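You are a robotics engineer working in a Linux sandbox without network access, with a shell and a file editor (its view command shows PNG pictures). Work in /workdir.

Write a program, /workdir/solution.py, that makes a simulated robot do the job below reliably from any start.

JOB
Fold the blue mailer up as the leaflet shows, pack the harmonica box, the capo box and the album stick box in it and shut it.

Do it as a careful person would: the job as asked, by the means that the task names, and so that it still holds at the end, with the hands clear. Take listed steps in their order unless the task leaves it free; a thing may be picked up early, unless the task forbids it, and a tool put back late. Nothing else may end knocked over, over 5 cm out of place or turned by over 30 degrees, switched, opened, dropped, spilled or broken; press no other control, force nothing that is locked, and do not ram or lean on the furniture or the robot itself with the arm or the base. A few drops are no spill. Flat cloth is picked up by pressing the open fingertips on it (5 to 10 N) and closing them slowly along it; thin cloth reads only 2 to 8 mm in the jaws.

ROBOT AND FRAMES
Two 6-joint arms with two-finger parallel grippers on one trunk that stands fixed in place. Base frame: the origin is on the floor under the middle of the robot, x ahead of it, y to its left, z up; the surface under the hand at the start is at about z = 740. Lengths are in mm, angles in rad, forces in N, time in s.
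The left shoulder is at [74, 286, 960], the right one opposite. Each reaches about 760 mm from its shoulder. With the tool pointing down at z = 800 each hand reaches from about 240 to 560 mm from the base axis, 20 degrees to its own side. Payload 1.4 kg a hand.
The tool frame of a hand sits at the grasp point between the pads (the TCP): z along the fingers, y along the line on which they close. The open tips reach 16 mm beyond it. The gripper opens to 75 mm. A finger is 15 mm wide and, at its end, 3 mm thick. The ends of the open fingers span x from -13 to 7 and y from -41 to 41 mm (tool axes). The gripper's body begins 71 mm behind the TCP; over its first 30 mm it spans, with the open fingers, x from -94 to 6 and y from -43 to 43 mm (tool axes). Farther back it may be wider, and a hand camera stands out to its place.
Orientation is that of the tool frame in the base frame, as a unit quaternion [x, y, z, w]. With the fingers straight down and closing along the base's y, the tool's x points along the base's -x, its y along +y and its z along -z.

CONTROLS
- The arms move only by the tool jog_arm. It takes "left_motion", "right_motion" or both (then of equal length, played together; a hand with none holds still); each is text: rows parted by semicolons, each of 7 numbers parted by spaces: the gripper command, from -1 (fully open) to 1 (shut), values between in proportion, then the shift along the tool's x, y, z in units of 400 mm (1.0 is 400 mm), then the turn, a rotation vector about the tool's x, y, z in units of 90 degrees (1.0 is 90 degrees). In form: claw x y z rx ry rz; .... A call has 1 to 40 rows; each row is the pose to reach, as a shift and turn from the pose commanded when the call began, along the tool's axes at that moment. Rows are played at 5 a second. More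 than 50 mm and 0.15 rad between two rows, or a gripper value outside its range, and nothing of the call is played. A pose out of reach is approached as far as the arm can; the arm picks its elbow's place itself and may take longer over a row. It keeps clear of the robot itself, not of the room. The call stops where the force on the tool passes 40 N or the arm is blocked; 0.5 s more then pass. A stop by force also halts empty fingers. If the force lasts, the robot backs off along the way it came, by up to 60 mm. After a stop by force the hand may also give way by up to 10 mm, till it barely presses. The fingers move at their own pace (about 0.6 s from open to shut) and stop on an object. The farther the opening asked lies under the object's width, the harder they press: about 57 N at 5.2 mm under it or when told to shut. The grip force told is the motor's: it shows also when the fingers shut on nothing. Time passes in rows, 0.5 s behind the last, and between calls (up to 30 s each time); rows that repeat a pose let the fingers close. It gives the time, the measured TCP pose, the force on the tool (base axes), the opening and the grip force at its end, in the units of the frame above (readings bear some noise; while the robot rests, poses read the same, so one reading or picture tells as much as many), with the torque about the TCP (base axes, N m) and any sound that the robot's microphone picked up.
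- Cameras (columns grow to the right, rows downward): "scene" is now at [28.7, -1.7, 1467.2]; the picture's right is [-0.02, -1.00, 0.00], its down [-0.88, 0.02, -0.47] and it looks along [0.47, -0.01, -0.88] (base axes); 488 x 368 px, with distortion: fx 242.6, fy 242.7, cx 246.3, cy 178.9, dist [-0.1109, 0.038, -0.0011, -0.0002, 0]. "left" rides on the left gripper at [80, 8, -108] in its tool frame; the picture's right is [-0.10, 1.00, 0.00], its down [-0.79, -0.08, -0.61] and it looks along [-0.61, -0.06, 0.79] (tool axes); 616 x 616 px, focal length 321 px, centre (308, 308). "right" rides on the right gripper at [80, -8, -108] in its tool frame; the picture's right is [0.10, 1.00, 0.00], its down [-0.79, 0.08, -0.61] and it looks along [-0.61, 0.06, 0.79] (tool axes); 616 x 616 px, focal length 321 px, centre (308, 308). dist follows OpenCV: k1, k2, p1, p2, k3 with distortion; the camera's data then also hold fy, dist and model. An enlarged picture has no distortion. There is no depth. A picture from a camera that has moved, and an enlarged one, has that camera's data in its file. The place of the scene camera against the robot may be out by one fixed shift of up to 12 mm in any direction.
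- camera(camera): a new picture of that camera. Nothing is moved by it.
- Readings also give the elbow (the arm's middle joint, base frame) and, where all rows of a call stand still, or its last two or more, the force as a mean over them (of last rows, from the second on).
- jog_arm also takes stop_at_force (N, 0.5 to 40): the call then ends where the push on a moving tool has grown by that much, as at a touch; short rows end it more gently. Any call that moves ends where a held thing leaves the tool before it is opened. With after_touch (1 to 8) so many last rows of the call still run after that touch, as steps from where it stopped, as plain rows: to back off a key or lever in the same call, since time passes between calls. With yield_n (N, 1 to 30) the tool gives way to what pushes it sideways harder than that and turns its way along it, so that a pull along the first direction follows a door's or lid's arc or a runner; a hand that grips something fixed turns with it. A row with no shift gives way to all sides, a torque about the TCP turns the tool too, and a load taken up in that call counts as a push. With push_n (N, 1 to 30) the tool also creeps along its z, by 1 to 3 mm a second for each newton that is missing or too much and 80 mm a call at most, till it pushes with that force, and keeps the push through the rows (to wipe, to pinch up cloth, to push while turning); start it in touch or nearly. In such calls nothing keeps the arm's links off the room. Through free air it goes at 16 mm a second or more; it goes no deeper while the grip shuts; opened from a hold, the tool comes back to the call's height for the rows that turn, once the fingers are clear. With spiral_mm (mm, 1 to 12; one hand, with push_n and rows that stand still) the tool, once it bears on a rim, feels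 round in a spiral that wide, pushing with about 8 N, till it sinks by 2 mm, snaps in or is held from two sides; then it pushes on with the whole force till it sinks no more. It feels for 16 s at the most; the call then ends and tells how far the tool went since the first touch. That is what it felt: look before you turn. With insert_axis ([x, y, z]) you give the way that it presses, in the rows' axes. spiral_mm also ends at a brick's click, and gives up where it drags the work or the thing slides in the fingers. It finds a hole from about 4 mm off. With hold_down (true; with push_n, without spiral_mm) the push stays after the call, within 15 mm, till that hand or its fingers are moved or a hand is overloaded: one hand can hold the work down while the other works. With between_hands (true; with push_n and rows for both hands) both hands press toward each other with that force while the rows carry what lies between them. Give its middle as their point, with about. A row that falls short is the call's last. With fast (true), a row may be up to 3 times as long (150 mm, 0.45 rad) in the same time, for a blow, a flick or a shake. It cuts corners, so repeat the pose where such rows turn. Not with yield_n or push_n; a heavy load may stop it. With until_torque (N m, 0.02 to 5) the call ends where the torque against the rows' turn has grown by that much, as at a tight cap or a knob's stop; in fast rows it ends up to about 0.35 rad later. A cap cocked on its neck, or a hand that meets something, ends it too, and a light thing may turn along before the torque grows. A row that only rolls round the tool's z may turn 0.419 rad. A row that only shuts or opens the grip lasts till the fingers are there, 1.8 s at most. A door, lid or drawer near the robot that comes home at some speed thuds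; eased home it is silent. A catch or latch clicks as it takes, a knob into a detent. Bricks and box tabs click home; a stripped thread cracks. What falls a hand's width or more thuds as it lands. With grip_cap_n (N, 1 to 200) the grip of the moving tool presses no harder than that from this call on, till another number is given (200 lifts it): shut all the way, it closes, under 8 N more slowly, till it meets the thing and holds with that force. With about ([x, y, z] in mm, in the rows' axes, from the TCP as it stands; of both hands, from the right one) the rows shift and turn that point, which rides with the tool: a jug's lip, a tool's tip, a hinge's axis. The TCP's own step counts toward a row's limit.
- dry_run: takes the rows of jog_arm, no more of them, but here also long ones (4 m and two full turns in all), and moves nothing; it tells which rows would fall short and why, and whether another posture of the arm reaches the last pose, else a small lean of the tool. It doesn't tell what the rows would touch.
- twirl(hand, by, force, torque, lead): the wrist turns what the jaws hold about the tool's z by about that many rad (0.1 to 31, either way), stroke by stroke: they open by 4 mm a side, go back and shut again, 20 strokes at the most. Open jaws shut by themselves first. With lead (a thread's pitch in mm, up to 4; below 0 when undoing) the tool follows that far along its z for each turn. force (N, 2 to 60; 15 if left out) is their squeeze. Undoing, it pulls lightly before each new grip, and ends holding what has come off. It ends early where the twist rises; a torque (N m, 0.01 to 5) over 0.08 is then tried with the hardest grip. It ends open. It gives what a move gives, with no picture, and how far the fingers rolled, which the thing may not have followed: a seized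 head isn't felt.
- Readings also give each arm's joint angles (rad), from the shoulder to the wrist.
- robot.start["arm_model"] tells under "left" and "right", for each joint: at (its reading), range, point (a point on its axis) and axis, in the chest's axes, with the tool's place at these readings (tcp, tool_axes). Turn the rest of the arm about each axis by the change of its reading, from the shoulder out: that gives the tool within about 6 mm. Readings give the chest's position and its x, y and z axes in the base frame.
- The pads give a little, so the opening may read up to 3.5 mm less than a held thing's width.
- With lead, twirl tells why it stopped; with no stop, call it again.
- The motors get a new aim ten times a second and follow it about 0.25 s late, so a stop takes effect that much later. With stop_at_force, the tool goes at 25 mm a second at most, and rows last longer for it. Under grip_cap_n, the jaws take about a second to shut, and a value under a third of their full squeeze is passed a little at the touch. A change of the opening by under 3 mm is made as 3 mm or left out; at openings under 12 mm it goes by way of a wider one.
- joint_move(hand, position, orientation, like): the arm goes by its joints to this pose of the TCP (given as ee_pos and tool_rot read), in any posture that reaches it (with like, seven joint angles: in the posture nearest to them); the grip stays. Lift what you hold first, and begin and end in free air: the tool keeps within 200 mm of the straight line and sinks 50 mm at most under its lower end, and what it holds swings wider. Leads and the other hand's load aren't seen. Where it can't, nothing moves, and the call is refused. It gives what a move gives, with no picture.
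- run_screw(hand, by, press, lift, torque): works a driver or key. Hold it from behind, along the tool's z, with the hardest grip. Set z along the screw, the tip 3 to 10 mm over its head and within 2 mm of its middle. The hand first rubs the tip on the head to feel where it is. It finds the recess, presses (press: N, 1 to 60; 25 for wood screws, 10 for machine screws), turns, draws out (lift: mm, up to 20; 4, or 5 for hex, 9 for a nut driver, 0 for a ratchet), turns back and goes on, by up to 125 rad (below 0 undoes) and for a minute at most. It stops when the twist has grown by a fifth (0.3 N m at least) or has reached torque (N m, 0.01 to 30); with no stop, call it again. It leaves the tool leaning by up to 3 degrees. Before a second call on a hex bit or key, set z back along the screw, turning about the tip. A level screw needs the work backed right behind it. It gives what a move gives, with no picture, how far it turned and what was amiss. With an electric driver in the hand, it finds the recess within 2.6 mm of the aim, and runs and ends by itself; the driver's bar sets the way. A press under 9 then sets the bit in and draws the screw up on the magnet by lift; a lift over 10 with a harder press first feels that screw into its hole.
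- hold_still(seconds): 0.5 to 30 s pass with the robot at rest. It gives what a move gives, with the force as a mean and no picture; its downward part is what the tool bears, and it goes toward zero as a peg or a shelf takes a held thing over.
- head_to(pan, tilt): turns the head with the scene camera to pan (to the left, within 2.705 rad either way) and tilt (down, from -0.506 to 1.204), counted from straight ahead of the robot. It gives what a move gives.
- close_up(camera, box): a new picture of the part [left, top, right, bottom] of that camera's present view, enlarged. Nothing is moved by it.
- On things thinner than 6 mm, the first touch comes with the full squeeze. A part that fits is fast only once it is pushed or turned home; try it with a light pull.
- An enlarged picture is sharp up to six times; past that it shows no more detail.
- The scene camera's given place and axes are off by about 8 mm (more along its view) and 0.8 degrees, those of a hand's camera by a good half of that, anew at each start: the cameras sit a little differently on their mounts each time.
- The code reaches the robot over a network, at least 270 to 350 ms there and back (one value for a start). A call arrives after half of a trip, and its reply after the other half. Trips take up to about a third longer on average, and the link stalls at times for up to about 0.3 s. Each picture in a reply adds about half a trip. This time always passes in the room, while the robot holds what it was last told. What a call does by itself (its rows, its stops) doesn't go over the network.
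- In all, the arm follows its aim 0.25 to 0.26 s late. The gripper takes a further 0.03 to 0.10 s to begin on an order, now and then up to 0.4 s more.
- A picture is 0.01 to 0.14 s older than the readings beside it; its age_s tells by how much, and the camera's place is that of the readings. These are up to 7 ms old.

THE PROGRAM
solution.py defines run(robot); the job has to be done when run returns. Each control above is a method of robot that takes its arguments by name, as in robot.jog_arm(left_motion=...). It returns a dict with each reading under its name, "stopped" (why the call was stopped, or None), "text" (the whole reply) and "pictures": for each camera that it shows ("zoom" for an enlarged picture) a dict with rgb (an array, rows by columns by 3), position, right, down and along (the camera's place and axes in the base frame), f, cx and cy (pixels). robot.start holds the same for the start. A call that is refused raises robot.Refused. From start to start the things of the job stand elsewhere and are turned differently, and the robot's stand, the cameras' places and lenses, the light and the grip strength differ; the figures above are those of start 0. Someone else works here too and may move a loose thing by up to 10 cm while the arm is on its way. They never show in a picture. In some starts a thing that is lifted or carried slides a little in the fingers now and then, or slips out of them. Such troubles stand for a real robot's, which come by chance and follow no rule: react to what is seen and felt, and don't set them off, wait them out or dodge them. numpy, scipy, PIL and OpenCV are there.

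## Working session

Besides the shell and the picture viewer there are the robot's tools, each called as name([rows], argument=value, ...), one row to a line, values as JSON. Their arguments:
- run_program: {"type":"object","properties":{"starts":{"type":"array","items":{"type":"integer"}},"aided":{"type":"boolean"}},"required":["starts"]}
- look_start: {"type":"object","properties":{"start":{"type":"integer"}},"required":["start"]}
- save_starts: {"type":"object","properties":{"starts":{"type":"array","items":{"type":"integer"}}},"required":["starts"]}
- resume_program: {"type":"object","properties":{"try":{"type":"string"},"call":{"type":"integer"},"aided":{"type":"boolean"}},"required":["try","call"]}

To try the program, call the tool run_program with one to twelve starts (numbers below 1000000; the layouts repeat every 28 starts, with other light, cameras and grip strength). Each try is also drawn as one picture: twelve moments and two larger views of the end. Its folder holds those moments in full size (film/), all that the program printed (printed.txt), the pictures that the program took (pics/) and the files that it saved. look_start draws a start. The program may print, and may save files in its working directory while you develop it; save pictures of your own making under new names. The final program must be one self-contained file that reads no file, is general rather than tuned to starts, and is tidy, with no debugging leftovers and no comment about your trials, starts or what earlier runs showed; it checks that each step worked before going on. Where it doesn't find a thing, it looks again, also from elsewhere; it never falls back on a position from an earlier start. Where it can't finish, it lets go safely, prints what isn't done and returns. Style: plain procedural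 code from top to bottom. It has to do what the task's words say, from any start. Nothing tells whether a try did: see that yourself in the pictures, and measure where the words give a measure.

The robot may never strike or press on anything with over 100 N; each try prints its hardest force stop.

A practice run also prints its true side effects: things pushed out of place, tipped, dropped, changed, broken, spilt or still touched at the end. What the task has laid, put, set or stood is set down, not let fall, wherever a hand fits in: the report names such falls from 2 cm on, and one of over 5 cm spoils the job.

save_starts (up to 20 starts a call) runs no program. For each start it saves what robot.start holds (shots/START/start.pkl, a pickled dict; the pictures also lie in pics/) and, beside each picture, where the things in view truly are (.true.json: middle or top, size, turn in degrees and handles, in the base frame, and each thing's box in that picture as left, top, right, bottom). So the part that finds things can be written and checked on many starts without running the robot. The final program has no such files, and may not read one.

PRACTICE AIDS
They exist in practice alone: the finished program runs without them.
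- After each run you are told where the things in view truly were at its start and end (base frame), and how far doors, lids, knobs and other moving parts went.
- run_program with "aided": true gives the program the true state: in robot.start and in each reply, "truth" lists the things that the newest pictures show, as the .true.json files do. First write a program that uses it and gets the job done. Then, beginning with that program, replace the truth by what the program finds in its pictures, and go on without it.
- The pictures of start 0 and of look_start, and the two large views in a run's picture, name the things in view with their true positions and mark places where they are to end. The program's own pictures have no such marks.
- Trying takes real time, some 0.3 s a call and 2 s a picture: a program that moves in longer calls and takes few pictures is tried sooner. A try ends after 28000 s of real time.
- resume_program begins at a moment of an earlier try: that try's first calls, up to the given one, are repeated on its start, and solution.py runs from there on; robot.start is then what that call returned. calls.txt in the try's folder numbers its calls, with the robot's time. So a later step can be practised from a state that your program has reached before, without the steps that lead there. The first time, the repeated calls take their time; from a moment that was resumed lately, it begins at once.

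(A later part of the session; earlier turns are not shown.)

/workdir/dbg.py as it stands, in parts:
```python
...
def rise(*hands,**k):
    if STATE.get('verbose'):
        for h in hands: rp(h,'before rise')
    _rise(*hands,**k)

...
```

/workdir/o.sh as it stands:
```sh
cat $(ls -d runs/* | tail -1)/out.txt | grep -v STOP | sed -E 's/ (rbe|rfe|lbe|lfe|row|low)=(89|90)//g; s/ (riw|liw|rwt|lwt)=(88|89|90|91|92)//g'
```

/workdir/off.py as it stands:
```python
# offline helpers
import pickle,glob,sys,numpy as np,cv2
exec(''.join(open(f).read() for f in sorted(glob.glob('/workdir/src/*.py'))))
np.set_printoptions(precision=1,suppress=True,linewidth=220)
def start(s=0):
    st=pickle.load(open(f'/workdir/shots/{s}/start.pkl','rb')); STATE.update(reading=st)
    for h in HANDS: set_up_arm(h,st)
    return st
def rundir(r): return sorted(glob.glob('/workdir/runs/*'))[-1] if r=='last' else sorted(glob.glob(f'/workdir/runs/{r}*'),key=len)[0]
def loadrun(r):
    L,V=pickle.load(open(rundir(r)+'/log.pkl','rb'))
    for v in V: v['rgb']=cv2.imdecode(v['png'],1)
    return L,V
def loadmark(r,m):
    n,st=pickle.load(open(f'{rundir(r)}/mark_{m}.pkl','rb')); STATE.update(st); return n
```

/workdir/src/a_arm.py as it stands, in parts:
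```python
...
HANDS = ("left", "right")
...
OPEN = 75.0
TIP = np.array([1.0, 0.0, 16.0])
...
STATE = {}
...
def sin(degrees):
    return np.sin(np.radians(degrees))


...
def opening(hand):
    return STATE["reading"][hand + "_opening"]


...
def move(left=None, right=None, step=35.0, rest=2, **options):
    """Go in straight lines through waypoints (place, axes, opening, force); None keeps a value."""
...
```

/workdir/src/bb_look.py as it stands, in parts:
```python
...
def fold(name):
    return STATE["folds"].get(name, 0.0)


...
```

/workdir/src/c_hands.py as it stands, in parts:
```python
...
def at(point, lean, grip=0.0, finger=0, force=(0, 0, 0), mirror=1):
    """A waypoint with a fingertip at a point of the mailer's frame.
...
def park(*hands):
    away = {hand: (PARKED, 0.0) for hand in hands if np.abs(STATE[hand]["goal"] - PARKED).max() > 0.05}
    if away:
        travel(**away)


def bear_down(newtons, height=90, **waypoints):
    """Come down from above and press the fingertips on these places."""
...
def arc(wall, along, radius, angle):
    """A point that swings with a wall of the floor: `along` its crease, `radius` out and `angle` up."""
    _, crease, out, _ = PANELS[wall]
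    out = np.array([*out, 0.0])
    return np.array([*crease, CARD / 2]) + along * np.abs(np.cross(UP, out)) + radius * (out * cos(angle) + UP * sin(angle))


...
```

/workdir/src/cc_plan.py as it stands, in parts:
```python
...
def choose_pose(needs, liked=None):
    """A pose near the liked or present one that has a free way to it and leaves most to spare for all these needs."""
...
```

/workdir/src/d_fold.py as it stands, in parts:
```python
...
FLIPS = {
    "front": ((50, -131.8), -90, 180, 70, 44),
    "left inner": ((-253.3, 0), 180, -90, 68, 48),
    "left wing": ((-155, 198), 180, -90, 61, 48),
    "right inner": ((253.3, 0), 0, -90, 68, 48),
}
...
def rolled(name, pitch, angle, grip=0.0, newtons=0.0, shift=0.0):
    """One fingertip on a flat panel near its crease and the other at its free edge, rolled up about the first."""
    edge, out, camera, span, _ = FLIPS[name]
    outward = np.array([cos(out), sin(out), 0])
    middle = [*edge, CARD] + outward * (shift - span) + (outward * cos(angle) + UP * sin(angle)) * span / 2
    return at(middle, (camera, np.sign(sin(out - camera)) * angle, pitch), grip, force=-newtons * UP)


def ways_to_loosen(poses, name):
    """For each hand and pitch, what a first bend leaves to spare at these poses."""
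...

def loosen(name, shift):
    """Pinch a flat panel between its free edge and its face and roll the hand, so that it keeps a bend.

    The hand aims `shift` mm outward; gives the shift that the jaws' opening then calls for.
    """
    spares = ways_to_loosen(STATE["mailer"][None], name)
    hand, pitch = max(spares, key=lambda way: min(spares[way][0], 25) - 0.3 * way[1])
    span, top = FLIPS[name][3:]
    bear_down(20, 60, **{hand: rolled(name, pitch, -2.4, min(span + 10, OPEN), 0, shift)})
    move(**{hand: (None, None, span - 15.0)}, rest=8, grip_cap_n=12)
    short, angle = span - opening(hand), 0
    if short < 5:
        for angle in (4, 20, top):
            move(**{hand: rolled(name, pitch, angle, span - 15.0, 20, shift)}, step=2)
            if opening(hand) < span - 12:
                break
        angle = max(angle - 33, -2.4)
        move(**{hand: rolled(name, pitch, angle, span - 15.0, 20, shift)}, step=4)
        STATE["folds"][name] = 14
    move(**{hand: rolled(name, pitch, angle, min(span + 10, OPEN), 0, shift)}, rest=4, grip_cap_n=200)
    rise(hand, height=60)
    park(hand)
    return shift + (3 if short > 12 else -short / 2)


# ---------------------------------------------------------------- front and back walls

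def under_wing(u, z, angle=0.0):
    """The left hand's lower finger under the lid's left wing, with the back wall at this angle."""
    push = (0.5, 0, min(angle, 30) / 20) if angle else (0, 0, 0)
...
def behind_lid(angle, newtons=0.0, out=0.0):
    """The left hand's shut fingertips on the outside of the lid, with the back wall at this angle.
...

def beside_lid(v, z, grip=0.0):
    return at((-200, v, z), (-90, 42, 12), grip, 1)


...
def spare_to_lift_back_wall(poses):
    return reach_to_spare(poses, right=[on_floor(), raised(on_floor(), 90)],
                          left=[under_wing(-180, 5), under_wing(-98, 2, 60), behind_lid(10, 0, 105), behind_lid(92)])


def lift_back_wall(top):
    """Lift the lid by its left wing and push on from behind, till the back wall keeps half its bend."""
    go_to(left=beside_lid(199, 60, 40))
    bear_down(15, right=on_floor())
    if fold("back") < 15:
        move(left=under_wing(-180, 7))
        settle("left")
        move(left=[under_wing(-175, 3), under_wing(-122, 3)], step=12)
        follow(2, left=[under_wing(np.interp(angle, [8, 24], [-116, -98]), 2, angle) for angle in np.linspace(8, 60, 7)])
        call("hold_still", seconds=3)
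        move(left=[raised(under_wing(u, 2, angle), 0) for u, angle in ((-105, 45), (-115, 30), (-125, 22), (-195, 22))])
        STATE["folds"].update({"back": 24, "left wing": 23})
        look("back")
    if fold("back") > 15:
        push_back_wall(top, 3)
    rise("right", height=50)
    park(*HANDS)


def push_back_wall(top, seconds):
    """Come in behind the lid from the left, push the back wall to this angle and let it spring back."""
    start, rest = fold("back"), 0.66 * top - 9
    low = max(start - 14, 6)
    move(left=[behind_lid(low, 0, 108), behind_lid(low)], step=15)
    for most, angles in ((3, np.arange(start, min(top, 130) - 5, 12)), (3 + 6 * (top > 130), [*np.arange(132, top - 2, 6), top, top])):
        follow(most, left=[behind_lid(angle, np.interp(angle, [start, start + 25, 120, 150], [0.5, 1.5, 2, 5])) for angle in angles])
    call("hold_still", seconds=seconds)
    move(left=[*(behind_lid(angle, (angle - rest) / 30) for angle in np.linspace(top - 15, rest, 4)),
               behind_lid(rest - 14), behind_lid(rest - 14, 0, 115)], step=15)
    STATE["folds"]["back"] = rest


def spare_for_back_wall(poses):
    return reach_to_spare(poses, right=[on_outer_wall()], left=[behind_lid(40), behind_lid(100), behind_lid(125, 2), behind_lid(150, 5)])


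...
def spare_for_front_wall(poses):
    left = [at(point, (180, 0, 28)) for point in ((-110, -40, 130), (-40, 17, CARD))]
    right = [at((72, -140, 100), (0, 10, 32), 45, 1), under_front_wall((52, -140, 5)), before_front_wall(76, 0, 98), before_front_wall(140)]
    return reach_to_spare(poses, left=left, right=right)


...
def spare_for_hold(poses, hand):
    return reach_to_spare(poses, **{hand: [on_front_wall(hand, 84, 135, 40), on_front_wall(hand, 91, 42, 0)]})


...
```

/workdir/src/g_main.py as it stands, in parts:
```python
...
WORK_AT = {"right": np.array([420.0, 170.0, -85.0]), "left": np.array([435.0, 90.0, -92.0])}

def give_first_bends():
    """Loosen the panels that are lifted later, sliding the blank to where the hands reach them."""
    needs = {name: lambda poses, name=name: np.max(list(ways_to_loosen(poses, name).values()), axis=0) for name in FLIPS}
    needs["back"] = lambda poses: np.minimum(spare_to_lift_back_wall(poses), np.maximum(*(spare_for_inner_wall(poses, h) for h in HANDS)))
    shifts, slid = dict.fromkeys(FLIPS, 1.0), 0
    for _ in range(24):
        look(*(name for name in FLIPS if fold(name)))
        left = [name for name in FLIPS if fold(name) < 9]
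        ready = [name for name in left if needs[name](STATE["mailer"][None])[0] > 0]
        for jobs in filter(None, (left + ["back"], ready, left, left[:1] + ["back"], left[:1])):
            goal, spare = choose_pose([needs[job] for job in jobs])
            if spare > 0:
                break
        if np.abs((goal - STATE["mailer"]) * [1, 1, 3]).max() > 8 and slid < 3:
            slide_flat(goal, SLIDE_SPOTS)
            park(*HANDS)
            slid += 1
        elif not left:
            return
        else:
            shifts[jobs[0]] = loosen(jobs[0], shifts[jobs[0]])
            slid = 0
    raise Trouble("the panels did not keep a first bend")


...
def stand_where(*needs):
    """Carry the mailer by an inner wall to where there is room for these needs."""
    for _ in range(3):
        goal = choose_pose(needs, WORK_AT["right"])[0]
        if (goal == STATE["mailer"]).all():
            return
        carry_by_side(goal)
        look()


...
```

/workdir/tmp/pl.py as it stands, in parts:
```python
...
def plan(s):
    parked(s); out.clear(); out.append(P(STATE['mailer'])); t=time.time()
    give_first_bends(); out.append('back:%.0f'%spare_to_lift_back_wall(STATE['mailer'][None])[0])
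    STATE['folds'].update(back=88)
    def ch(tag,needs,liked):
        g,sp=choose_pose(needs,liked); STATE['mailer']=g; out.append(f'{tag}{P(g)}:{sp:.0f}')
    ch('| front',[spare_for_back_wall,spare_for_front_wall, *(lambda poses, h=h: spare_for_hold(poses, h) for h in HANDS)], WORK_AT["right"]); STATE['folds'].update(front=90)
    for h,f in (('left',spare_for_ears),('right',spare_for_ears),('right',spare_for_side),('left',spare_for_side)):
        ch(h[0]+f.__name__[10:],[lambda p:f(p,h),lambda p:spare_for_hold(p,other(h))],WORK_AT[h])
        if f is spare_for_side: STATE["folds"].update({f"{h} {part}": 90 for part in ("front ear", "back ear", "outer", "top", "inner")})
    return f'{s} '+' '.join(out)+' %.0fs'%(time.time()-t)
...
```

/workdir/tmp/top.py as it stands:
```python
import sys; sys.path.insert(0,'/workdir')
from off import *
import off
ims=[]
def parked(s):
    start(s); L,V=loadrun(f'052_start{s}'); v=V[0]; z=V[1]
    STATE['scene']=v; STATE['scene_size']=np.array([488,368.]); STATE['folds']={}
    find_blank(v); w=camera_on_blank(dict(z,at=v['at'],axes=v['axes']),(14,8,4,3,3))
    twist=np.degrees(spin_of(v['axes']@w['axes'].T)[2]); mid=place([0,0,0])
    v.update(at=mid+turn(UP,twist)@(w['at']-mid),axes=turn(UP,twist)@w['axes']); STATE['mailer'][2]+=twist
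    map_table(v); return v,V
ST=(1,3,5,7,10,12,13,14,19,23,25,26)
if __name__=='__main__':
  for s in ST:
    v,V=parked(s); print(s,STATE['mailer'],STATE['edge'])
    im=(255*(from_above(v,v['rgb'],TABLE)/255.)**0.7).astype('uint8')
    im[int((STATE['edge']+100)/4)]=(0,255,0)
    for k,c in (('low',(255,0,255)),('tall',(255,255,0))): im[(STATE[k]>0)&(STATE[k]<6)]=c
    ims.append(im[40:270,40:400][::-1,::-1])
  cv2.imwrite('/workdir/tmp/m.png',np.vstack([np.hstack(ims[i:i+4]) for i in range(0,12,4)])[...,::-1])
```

resume_program(try="053_start0", call=48, aided=true)

```text
start 0: the program ran to its end; ended at 567 s after 196 calls; force stops 0; side effects: none; picture: runs/054_start0/film.png
truly, at the start (base frame, mm): blue mailer middle [405.0, 129.0, 741.0], turned -77.0 degrees; harmonica box middle [435.0, -346.0, 756.0], turned 162.0 degrees; blue mailer inside top [409.0, 130.0, 743.0], turned -77.0 degrees; capo box middle [457.0, -277.0, 756.0], turned 162.0 degrees; album stick box middle [479.0, -209.0, 756.0], turned 162.0 degrees; blue mailer front wall middle [312.0, 107.0, 741.0], turned to 0.0 degrees (shut 90.0, open 0.0); blue mailer right front ear middle [342.0, -15.0, 741.0], turned to -0.0 degrees (shut 90.0, open 0.0); order board middle [457.0, -277.0, 744.0], turned 162.0 degrees; blue mailer right inner wall middle [455.0, -84.0, 741.0], turned to 0.0 degrees (shut 90.0, open 0.0); blue mailer right wall top middle [446.0, -46.0, 741.0], turned to 0.0 degrees (shut 90.0, open 0.0); blue mailer left front ear middle [284.0, 231.0, 741.0], turned to -0.0 degrees (shut 90.0, open 0.0); blue mailer right outer wall middle [437.0, -7.0, 741.0], turned to -0.0 degrees (shut 90.0, open 0.0); blue mailer left outer wall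 middle [373.0, 265.0, 741.0], turned to -0.0 degrees (shut 90.0, open 0.0); blue mailer back wall middle [498.0, 151.0, 741.0], turned to -0.0 degrees (shut 90.0, open 0.0); blue mailer right back ear middle [525.0, 28.0, 741.0], turned to 0.0 degrees (shut 90.0, open 0.0); blue mailer left wall top middle [364.0, 304.0, 741.0], turned to 0.0 degrees (shut 90.0, open 0.0)
truly, at the end (base frame, mm): blue mailer middle [441.0, 170.0, 742.0], turned -85.0 degrees; harmonica box middle [435.0, -346.0, 756.0], turned 162.0 degrees; blue mailer inside top [445.0, 170.0, 743.0], turned -85.0 degrees; capo box middle [457.0, -277.0, 756.0], turned 162.0 degrees; album stick box middle [479.0, -209.0, 756.0], turned 162.0 degrees; blue mailer left inner wall middle [424.0, 385.0, 757.0], turned to 22.5 degrees (shut 90.0, open 0.0); blue mailer left front ear middle [338.0, 288.0, 751.0], turned to -0.1 degrees (shut 90.0, open 0.0); blue mailer left wall top middle [427.0, 349.0, 742.0], turned to 1.0 degrees (shut 90.0, open 0.0); blue mailer left outer wall middle [430.0, 309.0, 742.0], turned to 0.4 degrees (shut 90.0, open 0.0); purple mini plug middle [542.0, 607.0, 754.0], turned 90.0 degrees; blue mailer left back ear middle [515.0, 302.0, 766.0], turned to 0.0 degrees (shut 90.0, open 0.0); red mini plug middle [542.0, 639.0, 754.0], turned 90.0 degrees; order board middle [457.0, -277.0, 744.0], turned 162.0 degrees; blue mailer left lid wing middle [577.0, 297.0, 840.0], turned to 26.9 degrees (shut 90.0, open 0.0); green mini plug middle [542.0, 671.0, 754.0], turned 90.0 degrees; blue mailer front wall middle [347.0, 162.0, 751.0], turned to 14.9 degrees (shut 90.0, open 0.0)
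truly, parts that move: blue mailer front wall turns from 90 (shut) to 0 (open) degrees: 0 at the start, 0 to 44.8 on the way, 14.9 at the end; blue mailer right front ear turns from 90 (shut) to 0 (open) degrees: -0 at the start, -0 to -0 on the way, 0 at the end; blue mailer right inner wall turns from 90 (shut) to 0 (open) degrees: 0 at the start, 0 to 50.3 on the way, 16.6 at the end; blue mailer right wall top turns from 90 (shut) to 0 (open) degrees: 0 at the start, -3.8 to 2.5 on the way, -1.4 at the end; blue mailer left front ear turns from 90 (shut) to 0 (open) degrees: -0 at the start, -0.1 to -0 on the way, -0.1 at the end; blue mailer right outer wall turns from 90 (shut) to 0 (open) degrees: -0 at the start, -0.8 to 0.1 on the way, 0.1 at the end; blue mailer left outer wall turns from 90 (shut) to 0 (open) degrees: -0 at the start, -0.1 to 2.5 on the way, 0.4 at the end; blue mailer back wall turns from 90 (shut) to 0 (open) degrees: -0 at the start, -0.1 to 94.6 on the way, 43.2 at the end
, in overbent
    step(top)
    ~~~~^^^^^
  File "solution.py", line 1675, in g
    r=f(*a,**k); m=STATE.pop('miss',0)
  File "solution.py", line 1234, in raise_back_wall
    go_to(left=beside_lid(150, 100))
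    ~~~~~^^^^^^^^^^^^^^^^^^^^^^^^^^^
  File "solution.py", line 945, in go_to
    travel(**{hand: angles_for(hand, waypoint) for hand, waypoint in waypoints.items()}, rest=0)
                    ~~~~~~~~~~^^^^^^^^^^^^^^^^
  File "solution.py", line 940, in angles_for
    raise Trouble(f"a place is out of the {hand} hand's reach")
<run_path>.Trouble: a place is out of the left hand's reach
```

```bash
cd /workdir; sh o.sh
```

```text
[50] look q=0.2 (396,128,13) err [ 0.4  0.1 -0. ] lid=-0-0
[50] == slide_flat [400. 125. -80.] t=123
[61]   end slide_flat   
[63] look q=0.2 (397,128,13) err [ 0.7 -0.3 -0.3] lid=-0-0
[63] == slide_flat [400. 125. -80.] t=150
[74]   end slide_flat   
[76] look q=0.3 (399,127,12) err [ 0.5  0.  -0.2] lid=-0-0
[76] == loosen front 1.0 t=176
[89]   end loosen -0.6  
[90] look q=0.2 (397,127,12) err [ 0.  -0.3 -0.3] front=14-1 lid=-0-0
[90] == loosen left inner 1.0 t=216
[104]   end loosen 2.1  liw=16
[105] look q=0.2 (397,128,12) err [-0.5 -0.2 -0.3] front=14-0 lid=0-0 li=16-1
[105] == loosen left wing 1.0 t=253
[118]   end loosen -3.7  liw=16
[119] look q=0.2 (397,127,11) err [-0.1 -0.5  0.1] front=14-0 lid=0-0 li=16-1
[119] == loosen left wing -3.7 t=286
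[129]   end loosen -8.6  liw=16 | off [ 2  0 -1] tilt 0
[130] look q=0.2 (397,124,11) err [-0.   0.3  0.3] front=14-0 lid=0-0 li=16-2
[130] == loosen left wing -8.6 t=315
[142]   end loosen -5.6  liw=17
[143] look q=0.2 (397,125,11) err [ 0.1 -0.4  0.2] front=14+0 lid=0-0 li=17-1
[143] == loosen left wing -5.6 t=344
[155]   end loosen -2.6  liw=17
[156] look q=0.2 (397,125,11) err [ 0.3 -0.1  0.2] front=14+0 lid=0-0 li=17-1
[156] == loosen left wing -2.6 t=372
[173]   end loosen -2.0  liw=17 llw=17
[174] look q=0.2 (397,125,11) err [-0.8  0.1  0.2] front=14+0 lid=0-0 li=17-1 lw=17+3
[174] == loosen right inner 1.0 t=415
[189]   end loosen -1.0  liw=17 llw=17 | off [6 2 1] tilt 0
[190] look q=0.2 (400,120,11) err [-0.1 -0.5 -0.5] front=14+0 lid=0-0 li=17-1 lw=17+2 ri=16-3
[190] MARK bent
[190] == lift_back_wall 92 t=459
[212] look q=0.2 (406,119,8) err [ 0.3 -0.2  0.4] front=14-0 back=23-1 lid=6-3 li=17-1 lw=24+5 ri=16-3
[225]   end lift_back_wall   liw=17 llw=27 | off [ 2  2 -2] tilt 0
[226] look q=0.1 (410,117,5) err [1.1 0.3 0. ] front=14-1 back=46-3 lid=1+2 li=17-3 lw=27-2 ri=17-5
[226] == carry_by_side [430. 170. -85.] t=534
[235] == carry left [430. 170. -85.] t=552
[240]   end carry   bw=43 fw=15 liw=32 llw=27 lwt=4
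[243]   end carry_by_side   fw=15 liw=22 llw=27
[244] look q=0.1 (433,169,5) err [ 1.2 -0.2 -0.7] front=15-2 back=43+0 lid=-0+1 li=22-1 lw=27+4 ri=17-6
[244] == raise_back_wall 150 t=567
[244] Traceback (most recent call last):
  File "solution.py", line 1615, in run
    experiment()
    ~~~~~~~~~~^^
  File "solution.py", line 1685, in experiment
    f(); STATE['stage']=k+1; mark(name)
    ~^^
  File "solution.py", line 1525, in fold_walls
    overbent("back", 150, 78, raise_back_wall, 156)
    ~~~~~~~~^^^^^^^^^^^^^^^^^^^^^^^^^^^^^^^^^^^^^^^
  File "solution.py", line 1500, in overbent
    step(top)
    ~~~~^^^^^
  File "solution.py", line 1675, in g
    r=f(*a,**k); m=STATE.pop('miss',0)
  File "solution.py", line 1234, in raise_back_wall
    go_to(left=beside_lid(150, 100))
    ~~~~~^^^^^^^^^^^^^^^^^^^^^^^^^^^
  File "solution.py", line 945, in go_to
    travel(**{hand: angles_for(hand, waypoint) for hand, waypoint in waypoints.items()}, rest=0)
                    ~~~~~~~~~~^^^^^^^^^^^^^^^^
  File "solution.py", line 940, in angles_for
    raise Trouble(f"a place is out of the {hand} hand's reach")
<run_path>.Trouble: a place is out of the left hand's reach
```

```bash
cd /workdir; python3 tl.py 054 108 116 l 053 cal; python3 tl.py 054 123 127 l 053 cal;  python3 tl.py 054 136 140 l 053 cal; python3 tl.py 054 149 153 l 053 cal; python3 tl.py 054 162 170 l 053 cal;python3 tl.py 054 180 187 r 053 cal;  python3 tl.py 054 213 243 lr 053 cal
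```

```text
108 off [0 0 0] | l (-161 196 16.5) (-90 196 19.8) op71 lack(1 2 3) F(0 -0 -1) 
109 off [0 0 0] | l (-161 200 19.9) (-90 200 23.1) op71 lack(1 -2 -0) F(-0 -0 -1) 
110 off [0 0 0] | l (-161 200 11.4) (-90 200 14.4) op71 lack(1 -2 -3) F(-0 0 1) 
111 off [0 0 0] | l (-159 200 10.4) (-88 200 13.4) op71 lack(-1 -2 -2) F(0 0 1) 
112 off [0 0 0] | l (-160 196 5.1) (-89 196 7.8) op71 lack(-0 2 3) F(-0 -0 0) 
113 off [0 0 0] | l (-159 200 8.2) (-87 199 11.1) op71 lack(-2 -2 -0) F(0 0 -1) 
114 off [0 0 0] | l (-162 197 -0.6) (-91 197 2.1) op71 lack(2 1 1) F(2 -2 21) 
115 off [-2  1  0] | l (-154 196 -0.5) (-103 197 1.7) op52 lack(6 1 1) F(-1 -3 21) 
116 off [ 1  0 -1] | l (-173 197 6.6) (-102 199 5.5) op70 lack(9 -2 -3) F(-2 -1 3) 
123 off [0 0 0] | l (-154 201 12.2) (-84 201 15.4) op71 lack(-1 -3 -4) F(0 -0 1) 
124 off [0 0 0] | l (-155 198 8.8) (-85 198 11.9) op71 lack(-1 -0 -1) F(0 0 1) 
125 off [0 0 0] | l (-158 194 -1.9) (-87 194 0.5) op70 lack(2 3 2) F(1 -3 21) 
126 off [0 0 0] | l (-154 195 -1.1) (-103 196 0.9) op51 lack(8 2 2) F(-1 -3 21) 
127 off [ 1  0 -1] | l (-171 195 5.8) (-100 197 5.0) op71 lack(9 -0 -3) F(-1 -2 2) 
136 off [0 0 0] | l (-153 197 6.4) (-83 197 9.2) op70 lack(1 0 2) F(-0 -1 1) 
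137 off [0 0 0] | l (-153 197 7.1) (-82 197 9.9) op70 lack(0 0 1) F(0 2 -1) 
138 off [0 0 0] | l (-154 194 1.0) (-84 194 2.6) op70 lack(2 3 -0) F(1 -2 20) 
139 off [0 0 0] | l (-149 195 0.7) (-103 196 1.0) op46 lack(9 2 1) F(-0 -3 20) 
140 off [-1  0  0] | l (-151 199 5.8) (-81 199 5.9) op71 lack(-0 -1 -3) F(-0 -3 3) 
149 off [0 0 0] | l (-155 196 5.5) (-84 196 8.4) op71 lack(1 2 3) F(-0 -0 2) 
150 off [0 0 0] | l (-155 196 6.2) (-84 196 9.2) op71 lack(1 2 2) F(0 2 -0) 
151 off [0 0 0] | l (-156 195 0.8) (-85 195 1.7) op71 lack(2 2 0) F(2 -2 21) 
152 off [1 0 0] | l (-151 196 0.9) (-104 196 1.1) op46 lack(7 2 1) F(-0 -3 20) 
153 off [0 1 0] | l (-155 198 5.3) (-83 198 5.6) op71 lack(-0 -1 -3) F(-0 -3 3) 
162 off [0 0 0] | l (-158 197 6.2) (-88 197 9.0) op71 lack(1 1 2) F(-0 -1 1) 
163 off [0 0 0] | l (-158 196 5.7) (-87 196 8.6) op71 lack(0 2 2) F(1 2 -0) 
164 off [0 0 0] | l (-158 198 7.9) (-87 198 10.8) op71 lack(-0 -0 0) F(0 2 -1) 
165 off [0 0 0] | l (-159 194 -1.2) (-88 194 1.1) op70 lack(1 4 2) F(-1 -3 19) 
166 off [0 1 0] | l (-158 193 -1.4) (-96 194 0.8) op62 lack(4 4 2) F(-2 -3 20) 
167 off [0 1 0] | l (-156 193 4.7) (-94 194 1.4) op62 lack(2 3 2) F(-3 -3 19) lw=5
168 off [0 1 0] | l (-151 193 20.8) (-93 194 0.9) op62 lack(1 3 2) F(-2 -4 21) lw=21
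169 off [0 1 0] | l (-131 195 44.3) (-91 195 0.9) op59 lack(-2 2 3) F(-1 -3 21) lw=50
170 off [0 1 0] | l (-151 193 16.8) (-93 193 2.0) op59 lack(0 4 1) F(0 1 16) lw=17
180 off [0 1 0] 
181 off [0 0 0] 
182 off [2 0 0] 
183 off [2 0 0] ri=6
184 off [2 0 0] rt=2 ri=20
185 off [2 0 0] rt=0 ri=50
186 off [6 2 1] ri=18
187 off [6 2 1] rt=-4 ri=11
213 off [0 1 0] | l (-91 192 10.6) op0 lack(8 0 5) F(-3 3 -1) | r (33 -1 3.2) op0 lack(0 -4 -0) F(2 -1 12) lw=43 back=16 lid=-1
214 off [ 1  1 -1] | l (-92 181 40.0) op0 lack(5 3 8) F(-2 3 -2) | r (33 -0 3.1) op0 lack(0 -4 -0) F(1 -1 12) lw=47 back=29
215 off [ 1  1 -1] | l (-89 168 69.9) op0 lack(2 3 3) F(-2 3 -2) | r (33 -0 3.1) op0 lack(0 -4 -0) F(2 -1 13) lw=55 back=37
216 off [ 1  2 -1] | l (-88 151 90.7) op0 lack(1 1 5) F(-2 2 -2) | r (33 -1 3.1) op0 lack(-0 -4 -0) F(4 -2 12) lw=52 back=48 lid=2
217 off [ 1  3 -1] | l (-87 131 108.9) op0 lack(1 -1 5) F(-1 4 -3) | r (33 -1 3.0) op0 lack(-1 -5 -0) F(2 -2 13) lw=46 back=59 lid=4
218 off [ 1  3 -2] | l (-88 107 122.9) op0 lack(6 -3 4) F(-2 3 -3) | r (33 -1 2.3) op0 lack(-1 -5 0) F(2 -0 10) lw=32 back=70
219 off [ 2  2 -2] | l (-66 74 141.8) op0 lack(-7 3 -7) F(-0 0 -1) | r (32 -1 2.5) op0 lack(-0 -5 0) F(1 -1 12) lw=27 back=84 lid=6
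220 off [ 2  2 -2] | l (-64 49 140.0) op0 lack(-3 6 -3) F(-0 3 -0) | r (32 -1 2.5) op0 lack(-0 -5 0) F(2 -1 12) back=94
221 off [ 2  2 -2] | l (-64 49 139.8) op0 lack(-3 5 -3) F(-1 2 0) | r (32 -1 2.5) op0 lack(-0 -5 0) F(1 -1 11) 
222 off [ 2  2 -2] | l (-64 49 140.4) op0 lack(-3 5 -4) F(-1 3 -0) | r (32 -1 2.8) op0 lack(-0 -5 0) F(2 -1 12) 
223 off [ 2  2 -2] | l (-204 156 78.5) op0 lack(-1 3 2) F(2 -3 1) | r (32 -1 2.8) op0 lack(-0 -5 0) F(2 -2 12) back=46
224 off [ 2  2 -2] | l (-203 156 78.7) op0 lack(-2 2 1) F(2 -3 0) | r (29 2 69.4) op0 lack(3 -7 -17) F(-1 0 -1) lid=1
225 off [ 2  2 -2] 
227 off [ 0 -1  0] | l (-278 -2 66.9) (-252 -2 97.9) op40 lack(3 3 4) F(2 -1 0) 
228 off [ 0 -1  0] | l (-261 -3 5.2) (-236 -2 36.6) op40 lack(-1 4 4) F(-0 -0 0) 
229 off [ 0 -1  0] | l (-262 3 8.0) (-238 3 39.5) op40 lack(1 -2 1) F(-0 0 -1) 
230 off [ 0 -1  0] | l (-263 4 8.9) (-238 4 40.3) op40 lack(1 -3 -0) F(-1 2 -1) 
231 off [ 0 -1  0] | l (-262 1 8.2) (-238 1 39.7) op40 lack(1 -0 1) F(-1 1 -1) 
232 off [ 0 -1  0] | l (-234 -1 6.7) (-209 -1 38.2) op40 lack(-2 2 -1) F(-1 1 -1) 
233 off [2 0 0] t2 | l (-234 -2 22.8) (-222 -2 38.6) op20 lack(-1 2 -0) F(0 0 -1) li=21 lt=1 lo=2
234 off [ 5 -1  0] t3 | l (-233 -2 28.2) (-228 -1 34.6) op8 lack(-1 2 -1) F(-0 0 -1) 
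235 off [ 1 -1  0] | l (-225 -1 34.3) op3 lack(-2 2 -4) F(0 -0 -1) li=32 lt=4 lo=0 back=44
236 off [ 1 -1  0] | l (-225 -1 34.3) op3 lack(-2 2 -4) F(-0 0 -1) 
237 off [-50  26   0] | l (-226 0 34.2) op3 lack(-1 -0 -4) F(2 -2 1) 
238 off [-50  26   0] | l (-226 0 33.9) op3 lack(-1 -0 -3) F(2 -2 2) 
239 off [-50  26   0] | l (-226 -0 32.8) op3 lack(-1 0 -2) F(2 -2 3) 
240 off [-50  26  -1] | l (-227 -4 32.1) op3 lack(-1 -0 -2) F(2 -2 3) 
241 off [1 2 0] | l (-242 -2 10.3) (-222 -3 33.7) op30 lack(5 3 8) F(2 -1 1) li=22 lt=1
242 off [1 2 0] | l (-272 -3 79.4) (-252 -3 102.8) op30 lack(3 3 2) F(0 -0 -1) 
243 off [1 2 0] 
```

```bash
cd /workdir; python3 - <<'EOF'
s=open('src/d_fold.py').read()
s=s.replace('(-131.8), -90','(-131.8), -90').replace("180, 70, 44)","180, 70, 43)").replace("68, 48)","68, 46)").replace("61, 48)","61, 46)")
a=s.index('def loosen('); b=s.index('# ---------------------------------------------------------------- front and back')
s=s[:a]+'''def loosen(name, shift):
    """Pinch a flat panel between its free edge and its face and roll the hand, so that it keeps a bend.

    The hand aims `shift` mm outward; gives the shift that the jaws' opening then calls for.
    """
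    spares = ways_to_loosen(STATE["mailer"][None], name)
    hand, pitch = max(spares, key=lambda way: min(spares[way][0], 25) - 0.3 * way[1])
    _, out, camera, span, top = FLIPS[name]
    wide, tight, angle = min(span + 10, OPEN), span - 15.0, -3.6
    STATE[hand]["presses with"] = TIP + [0, np.sign(sin(out - camera)) * span / 2, 0]
    bear_down(20, 60, **{hand: rolled(name, pitch, angle, wide, 0, shift)})
    move(**{hand: (None, None, tight)}, rest=8, grip_cap_n=11)
    short = span - opening(hand)
    if short < 6:
        for angle in (20, top):
            move(**{hand: rolled(name, pitch, angle, tight, 20, shift)}, step=2)
            if opening(hand) < span - 12:
                break
        angle = max(angle - 31, 0)
        move(**{hand: rolled(name, pitch, angle, tight, 20, shift)}, step=4)
        STATE["folds"][name] = 14
    move(**{hand: rolled(name, pitch, angle, wide, 0, shift)}, rest=4, grip_cap_n=200)
    STATE[hand]["presses with"] = TIP
    rise(hand, height=60)
    park(hand)
    return shift + (3 if short > 13 else np.clip(-short / 3, -1.5, 1.5))


'''+s[b:]
s=s.replace('''def beside_lid(v, z, grip=0.0):
    return at((-200, v, z), (-90, 42, 12), grip, 1)''','''def beside_lid(angle, grip=0.0):
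    return at(arc("back", -185, 135, angle) + [0, 0, 25], (-90, 38, 12), grip, 1)''')
s=s.replace("beside_lid(199, 60, 40)","beside_lid(12, 40)").replace("beside_lid(150, 100)",'beside_lid(fold("back") - 8)')
s=s.replace("behind_lid(10, 0, 105)","behind_lid(10, 0, 90)").replace("behind_lid(low, 0, 108)","behind_lid(low, 0, 90)").replace("behind_lid(rest - 14, 0, 115)]","behind_lid(rest - 14, 0, 90), beside_lid(rest - 8)]")
s=s.replace("left=[behind_lid(40), behind_lid(100), behind_lid(125, 2), behind_lid(150, 5)])","left=[\n        beside_lid(38), behind_lid(32, 0, 90), behind_lid(32), behind_lid(100), behind_lid(150, 5), behind_lid(76, 0, 90)])")
open('src/d_fold.py','w').write(s)
s=open('src/g_main.py').read()
s=s.replace('''        if np.abs((goal - STATE["mailer"]) * [1, 1, 3]).max() > 8 and slid < 3:''','''        if spare > min(needs[job](STATE["mailer"][None])[0] for job in jobs) + 6 + 3 * slid and far_from(goal) and slid < 3:''')
s=s.replace('''def give_first_bends():''','''def far_from(goal):
    return np.abs((goal - STATE["mailer"]) * [1, 1, 3]).max() > 10


def give_first_bends():''')
s=s.replace('''        if (goal == STATE["mailer"]).all():''','''        if not far_from(goal):''')
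open('src/g_main.py','w').write(s)
d=open('tmp/pl.py').read().replace("STATE['folds'].update(back=88)","STATE['folds'].update(back=46)").replace("    ch('| front',[spare_for_back_wall,spare","    front=lambda poses: np.min([spare_for_front_wall(poses), *(spare_for_hold(poses, hand) for hand in HANDS)], axis=0)\n    out.append('both%.0f'%choose_pose([spare_for_back_wall, front], WORK_AT['right'])[1]); ch('| back',[spare_for_back_wall]+[front]*int(out[-1][4]!='-'),WORK_AT['right']); STATE['folds'].update(back=88)\n    ch('front',[spare")
open('tmp/pl.py','w').write(d)
EOF
OMP_NUM_THREADS=1 python3 tmp/pl.py | sed -E 's/ (ff|li|lw|ri):[lr][0-9]+:[0-9-]+//g'
```

```text
1 (388,196,-33) slide(420,155,15) back:15 both13 | back(420,155,15):13 front(420,155,15):13 lears(450,140,5):9 rears(450,140,5):4 rside(420,245,5):12 lside(430,95,0):32 11s
3 (288,220,7) slide(340,350,5) slide(330,290,25) back:10 both9 | back(390,170,30):9 front(430,170,5):14 lears(470,110,10):10 rears(430,185,0):10 rside(440,170,10):13 lside(440,95,0):29 15s
5 (320,104,-32) slide(330,110,20) slide(330,170,15) back:-2 both9 | back(400,170,25):9 front(430,170,5):14 lears(430,95,0):10 rears(420,170,5):21 rside(420,170,5):52 lside(440,95,0):29 15s
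7 (452,196,16) slide(450,170,20) back:13 both15 | back(450,170,20):15 front(430,170,5):14 lears(430,110,-5):12 rears(420,170,5):21 rside(410,215,10):10 lside(430,95,0):32 11s
10 (312,120,-17) slide(340,215,20) back:15 both9 | back(400,170,25):9 front(430,170,5):14 lears(430,110,0):8 rears(420,170,5):21 rside(420,170,10):19 lside(440,95,0):29 12s
12 (336,60,-21) slide(350,140,10) back:11 both8 | back(420,170,10):8 front(420,170,10):8 lears(430,95,0):10 rears(420,170,5):21 rside(420,170,5):46 lside(440,95,0):29 11s
13 (316,264,4) slide(360,230,15) back:4 both8 | back(420,170,10):8 front(420,170,10):8 lears(450,95,5):11 rears(450,95,5):1 rside(420,170,5):9 lside(440,95,0):29 11s
14 (292,192,17) slide(340,110,10) back:-2 both8 | back(390,170,30):8 front(430,170,5):14 lears(440,95,0):20 rears(420,170,5):21 rside(420,170,5):46 lside(440,95,0):29 15s
19 (300,200,-35) slide(330,230,25) back:11 both8 | back(420,170,10):8 front(420,170,10):8 lears(450,95,5):11 rears(420,170,5):13 rside(420,170,5):15 lside(430,95,0):32 12s
23 (452,124,29) slide(430,125,15) back:25 both23 | back(430,125,15):23 front(430,170,5):14 lears(440,95,0):20 rears(420,170,5):21 rside(420,170,5):12 lside(430,95,0):32 12s
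25 (300,292,17) slide(320,290,30) slide(300,335,-5) slide(320,290,30) back:12 both5 | back(380,125,35):5 front(430,170,10):11 lears(470,125,10):9 rears(470,125,10):0 rside(440,170,10):12 lside(430,95,0):32 18s
26 (424,244,4) slide(320,290,30) back:10 both10 | back(410,230,20):10 front(410,230,20):10 lears(430,230,0):10 rears(430,230,0):2 rside(340,320,15):5 lside(430,95,0):26 14s
```

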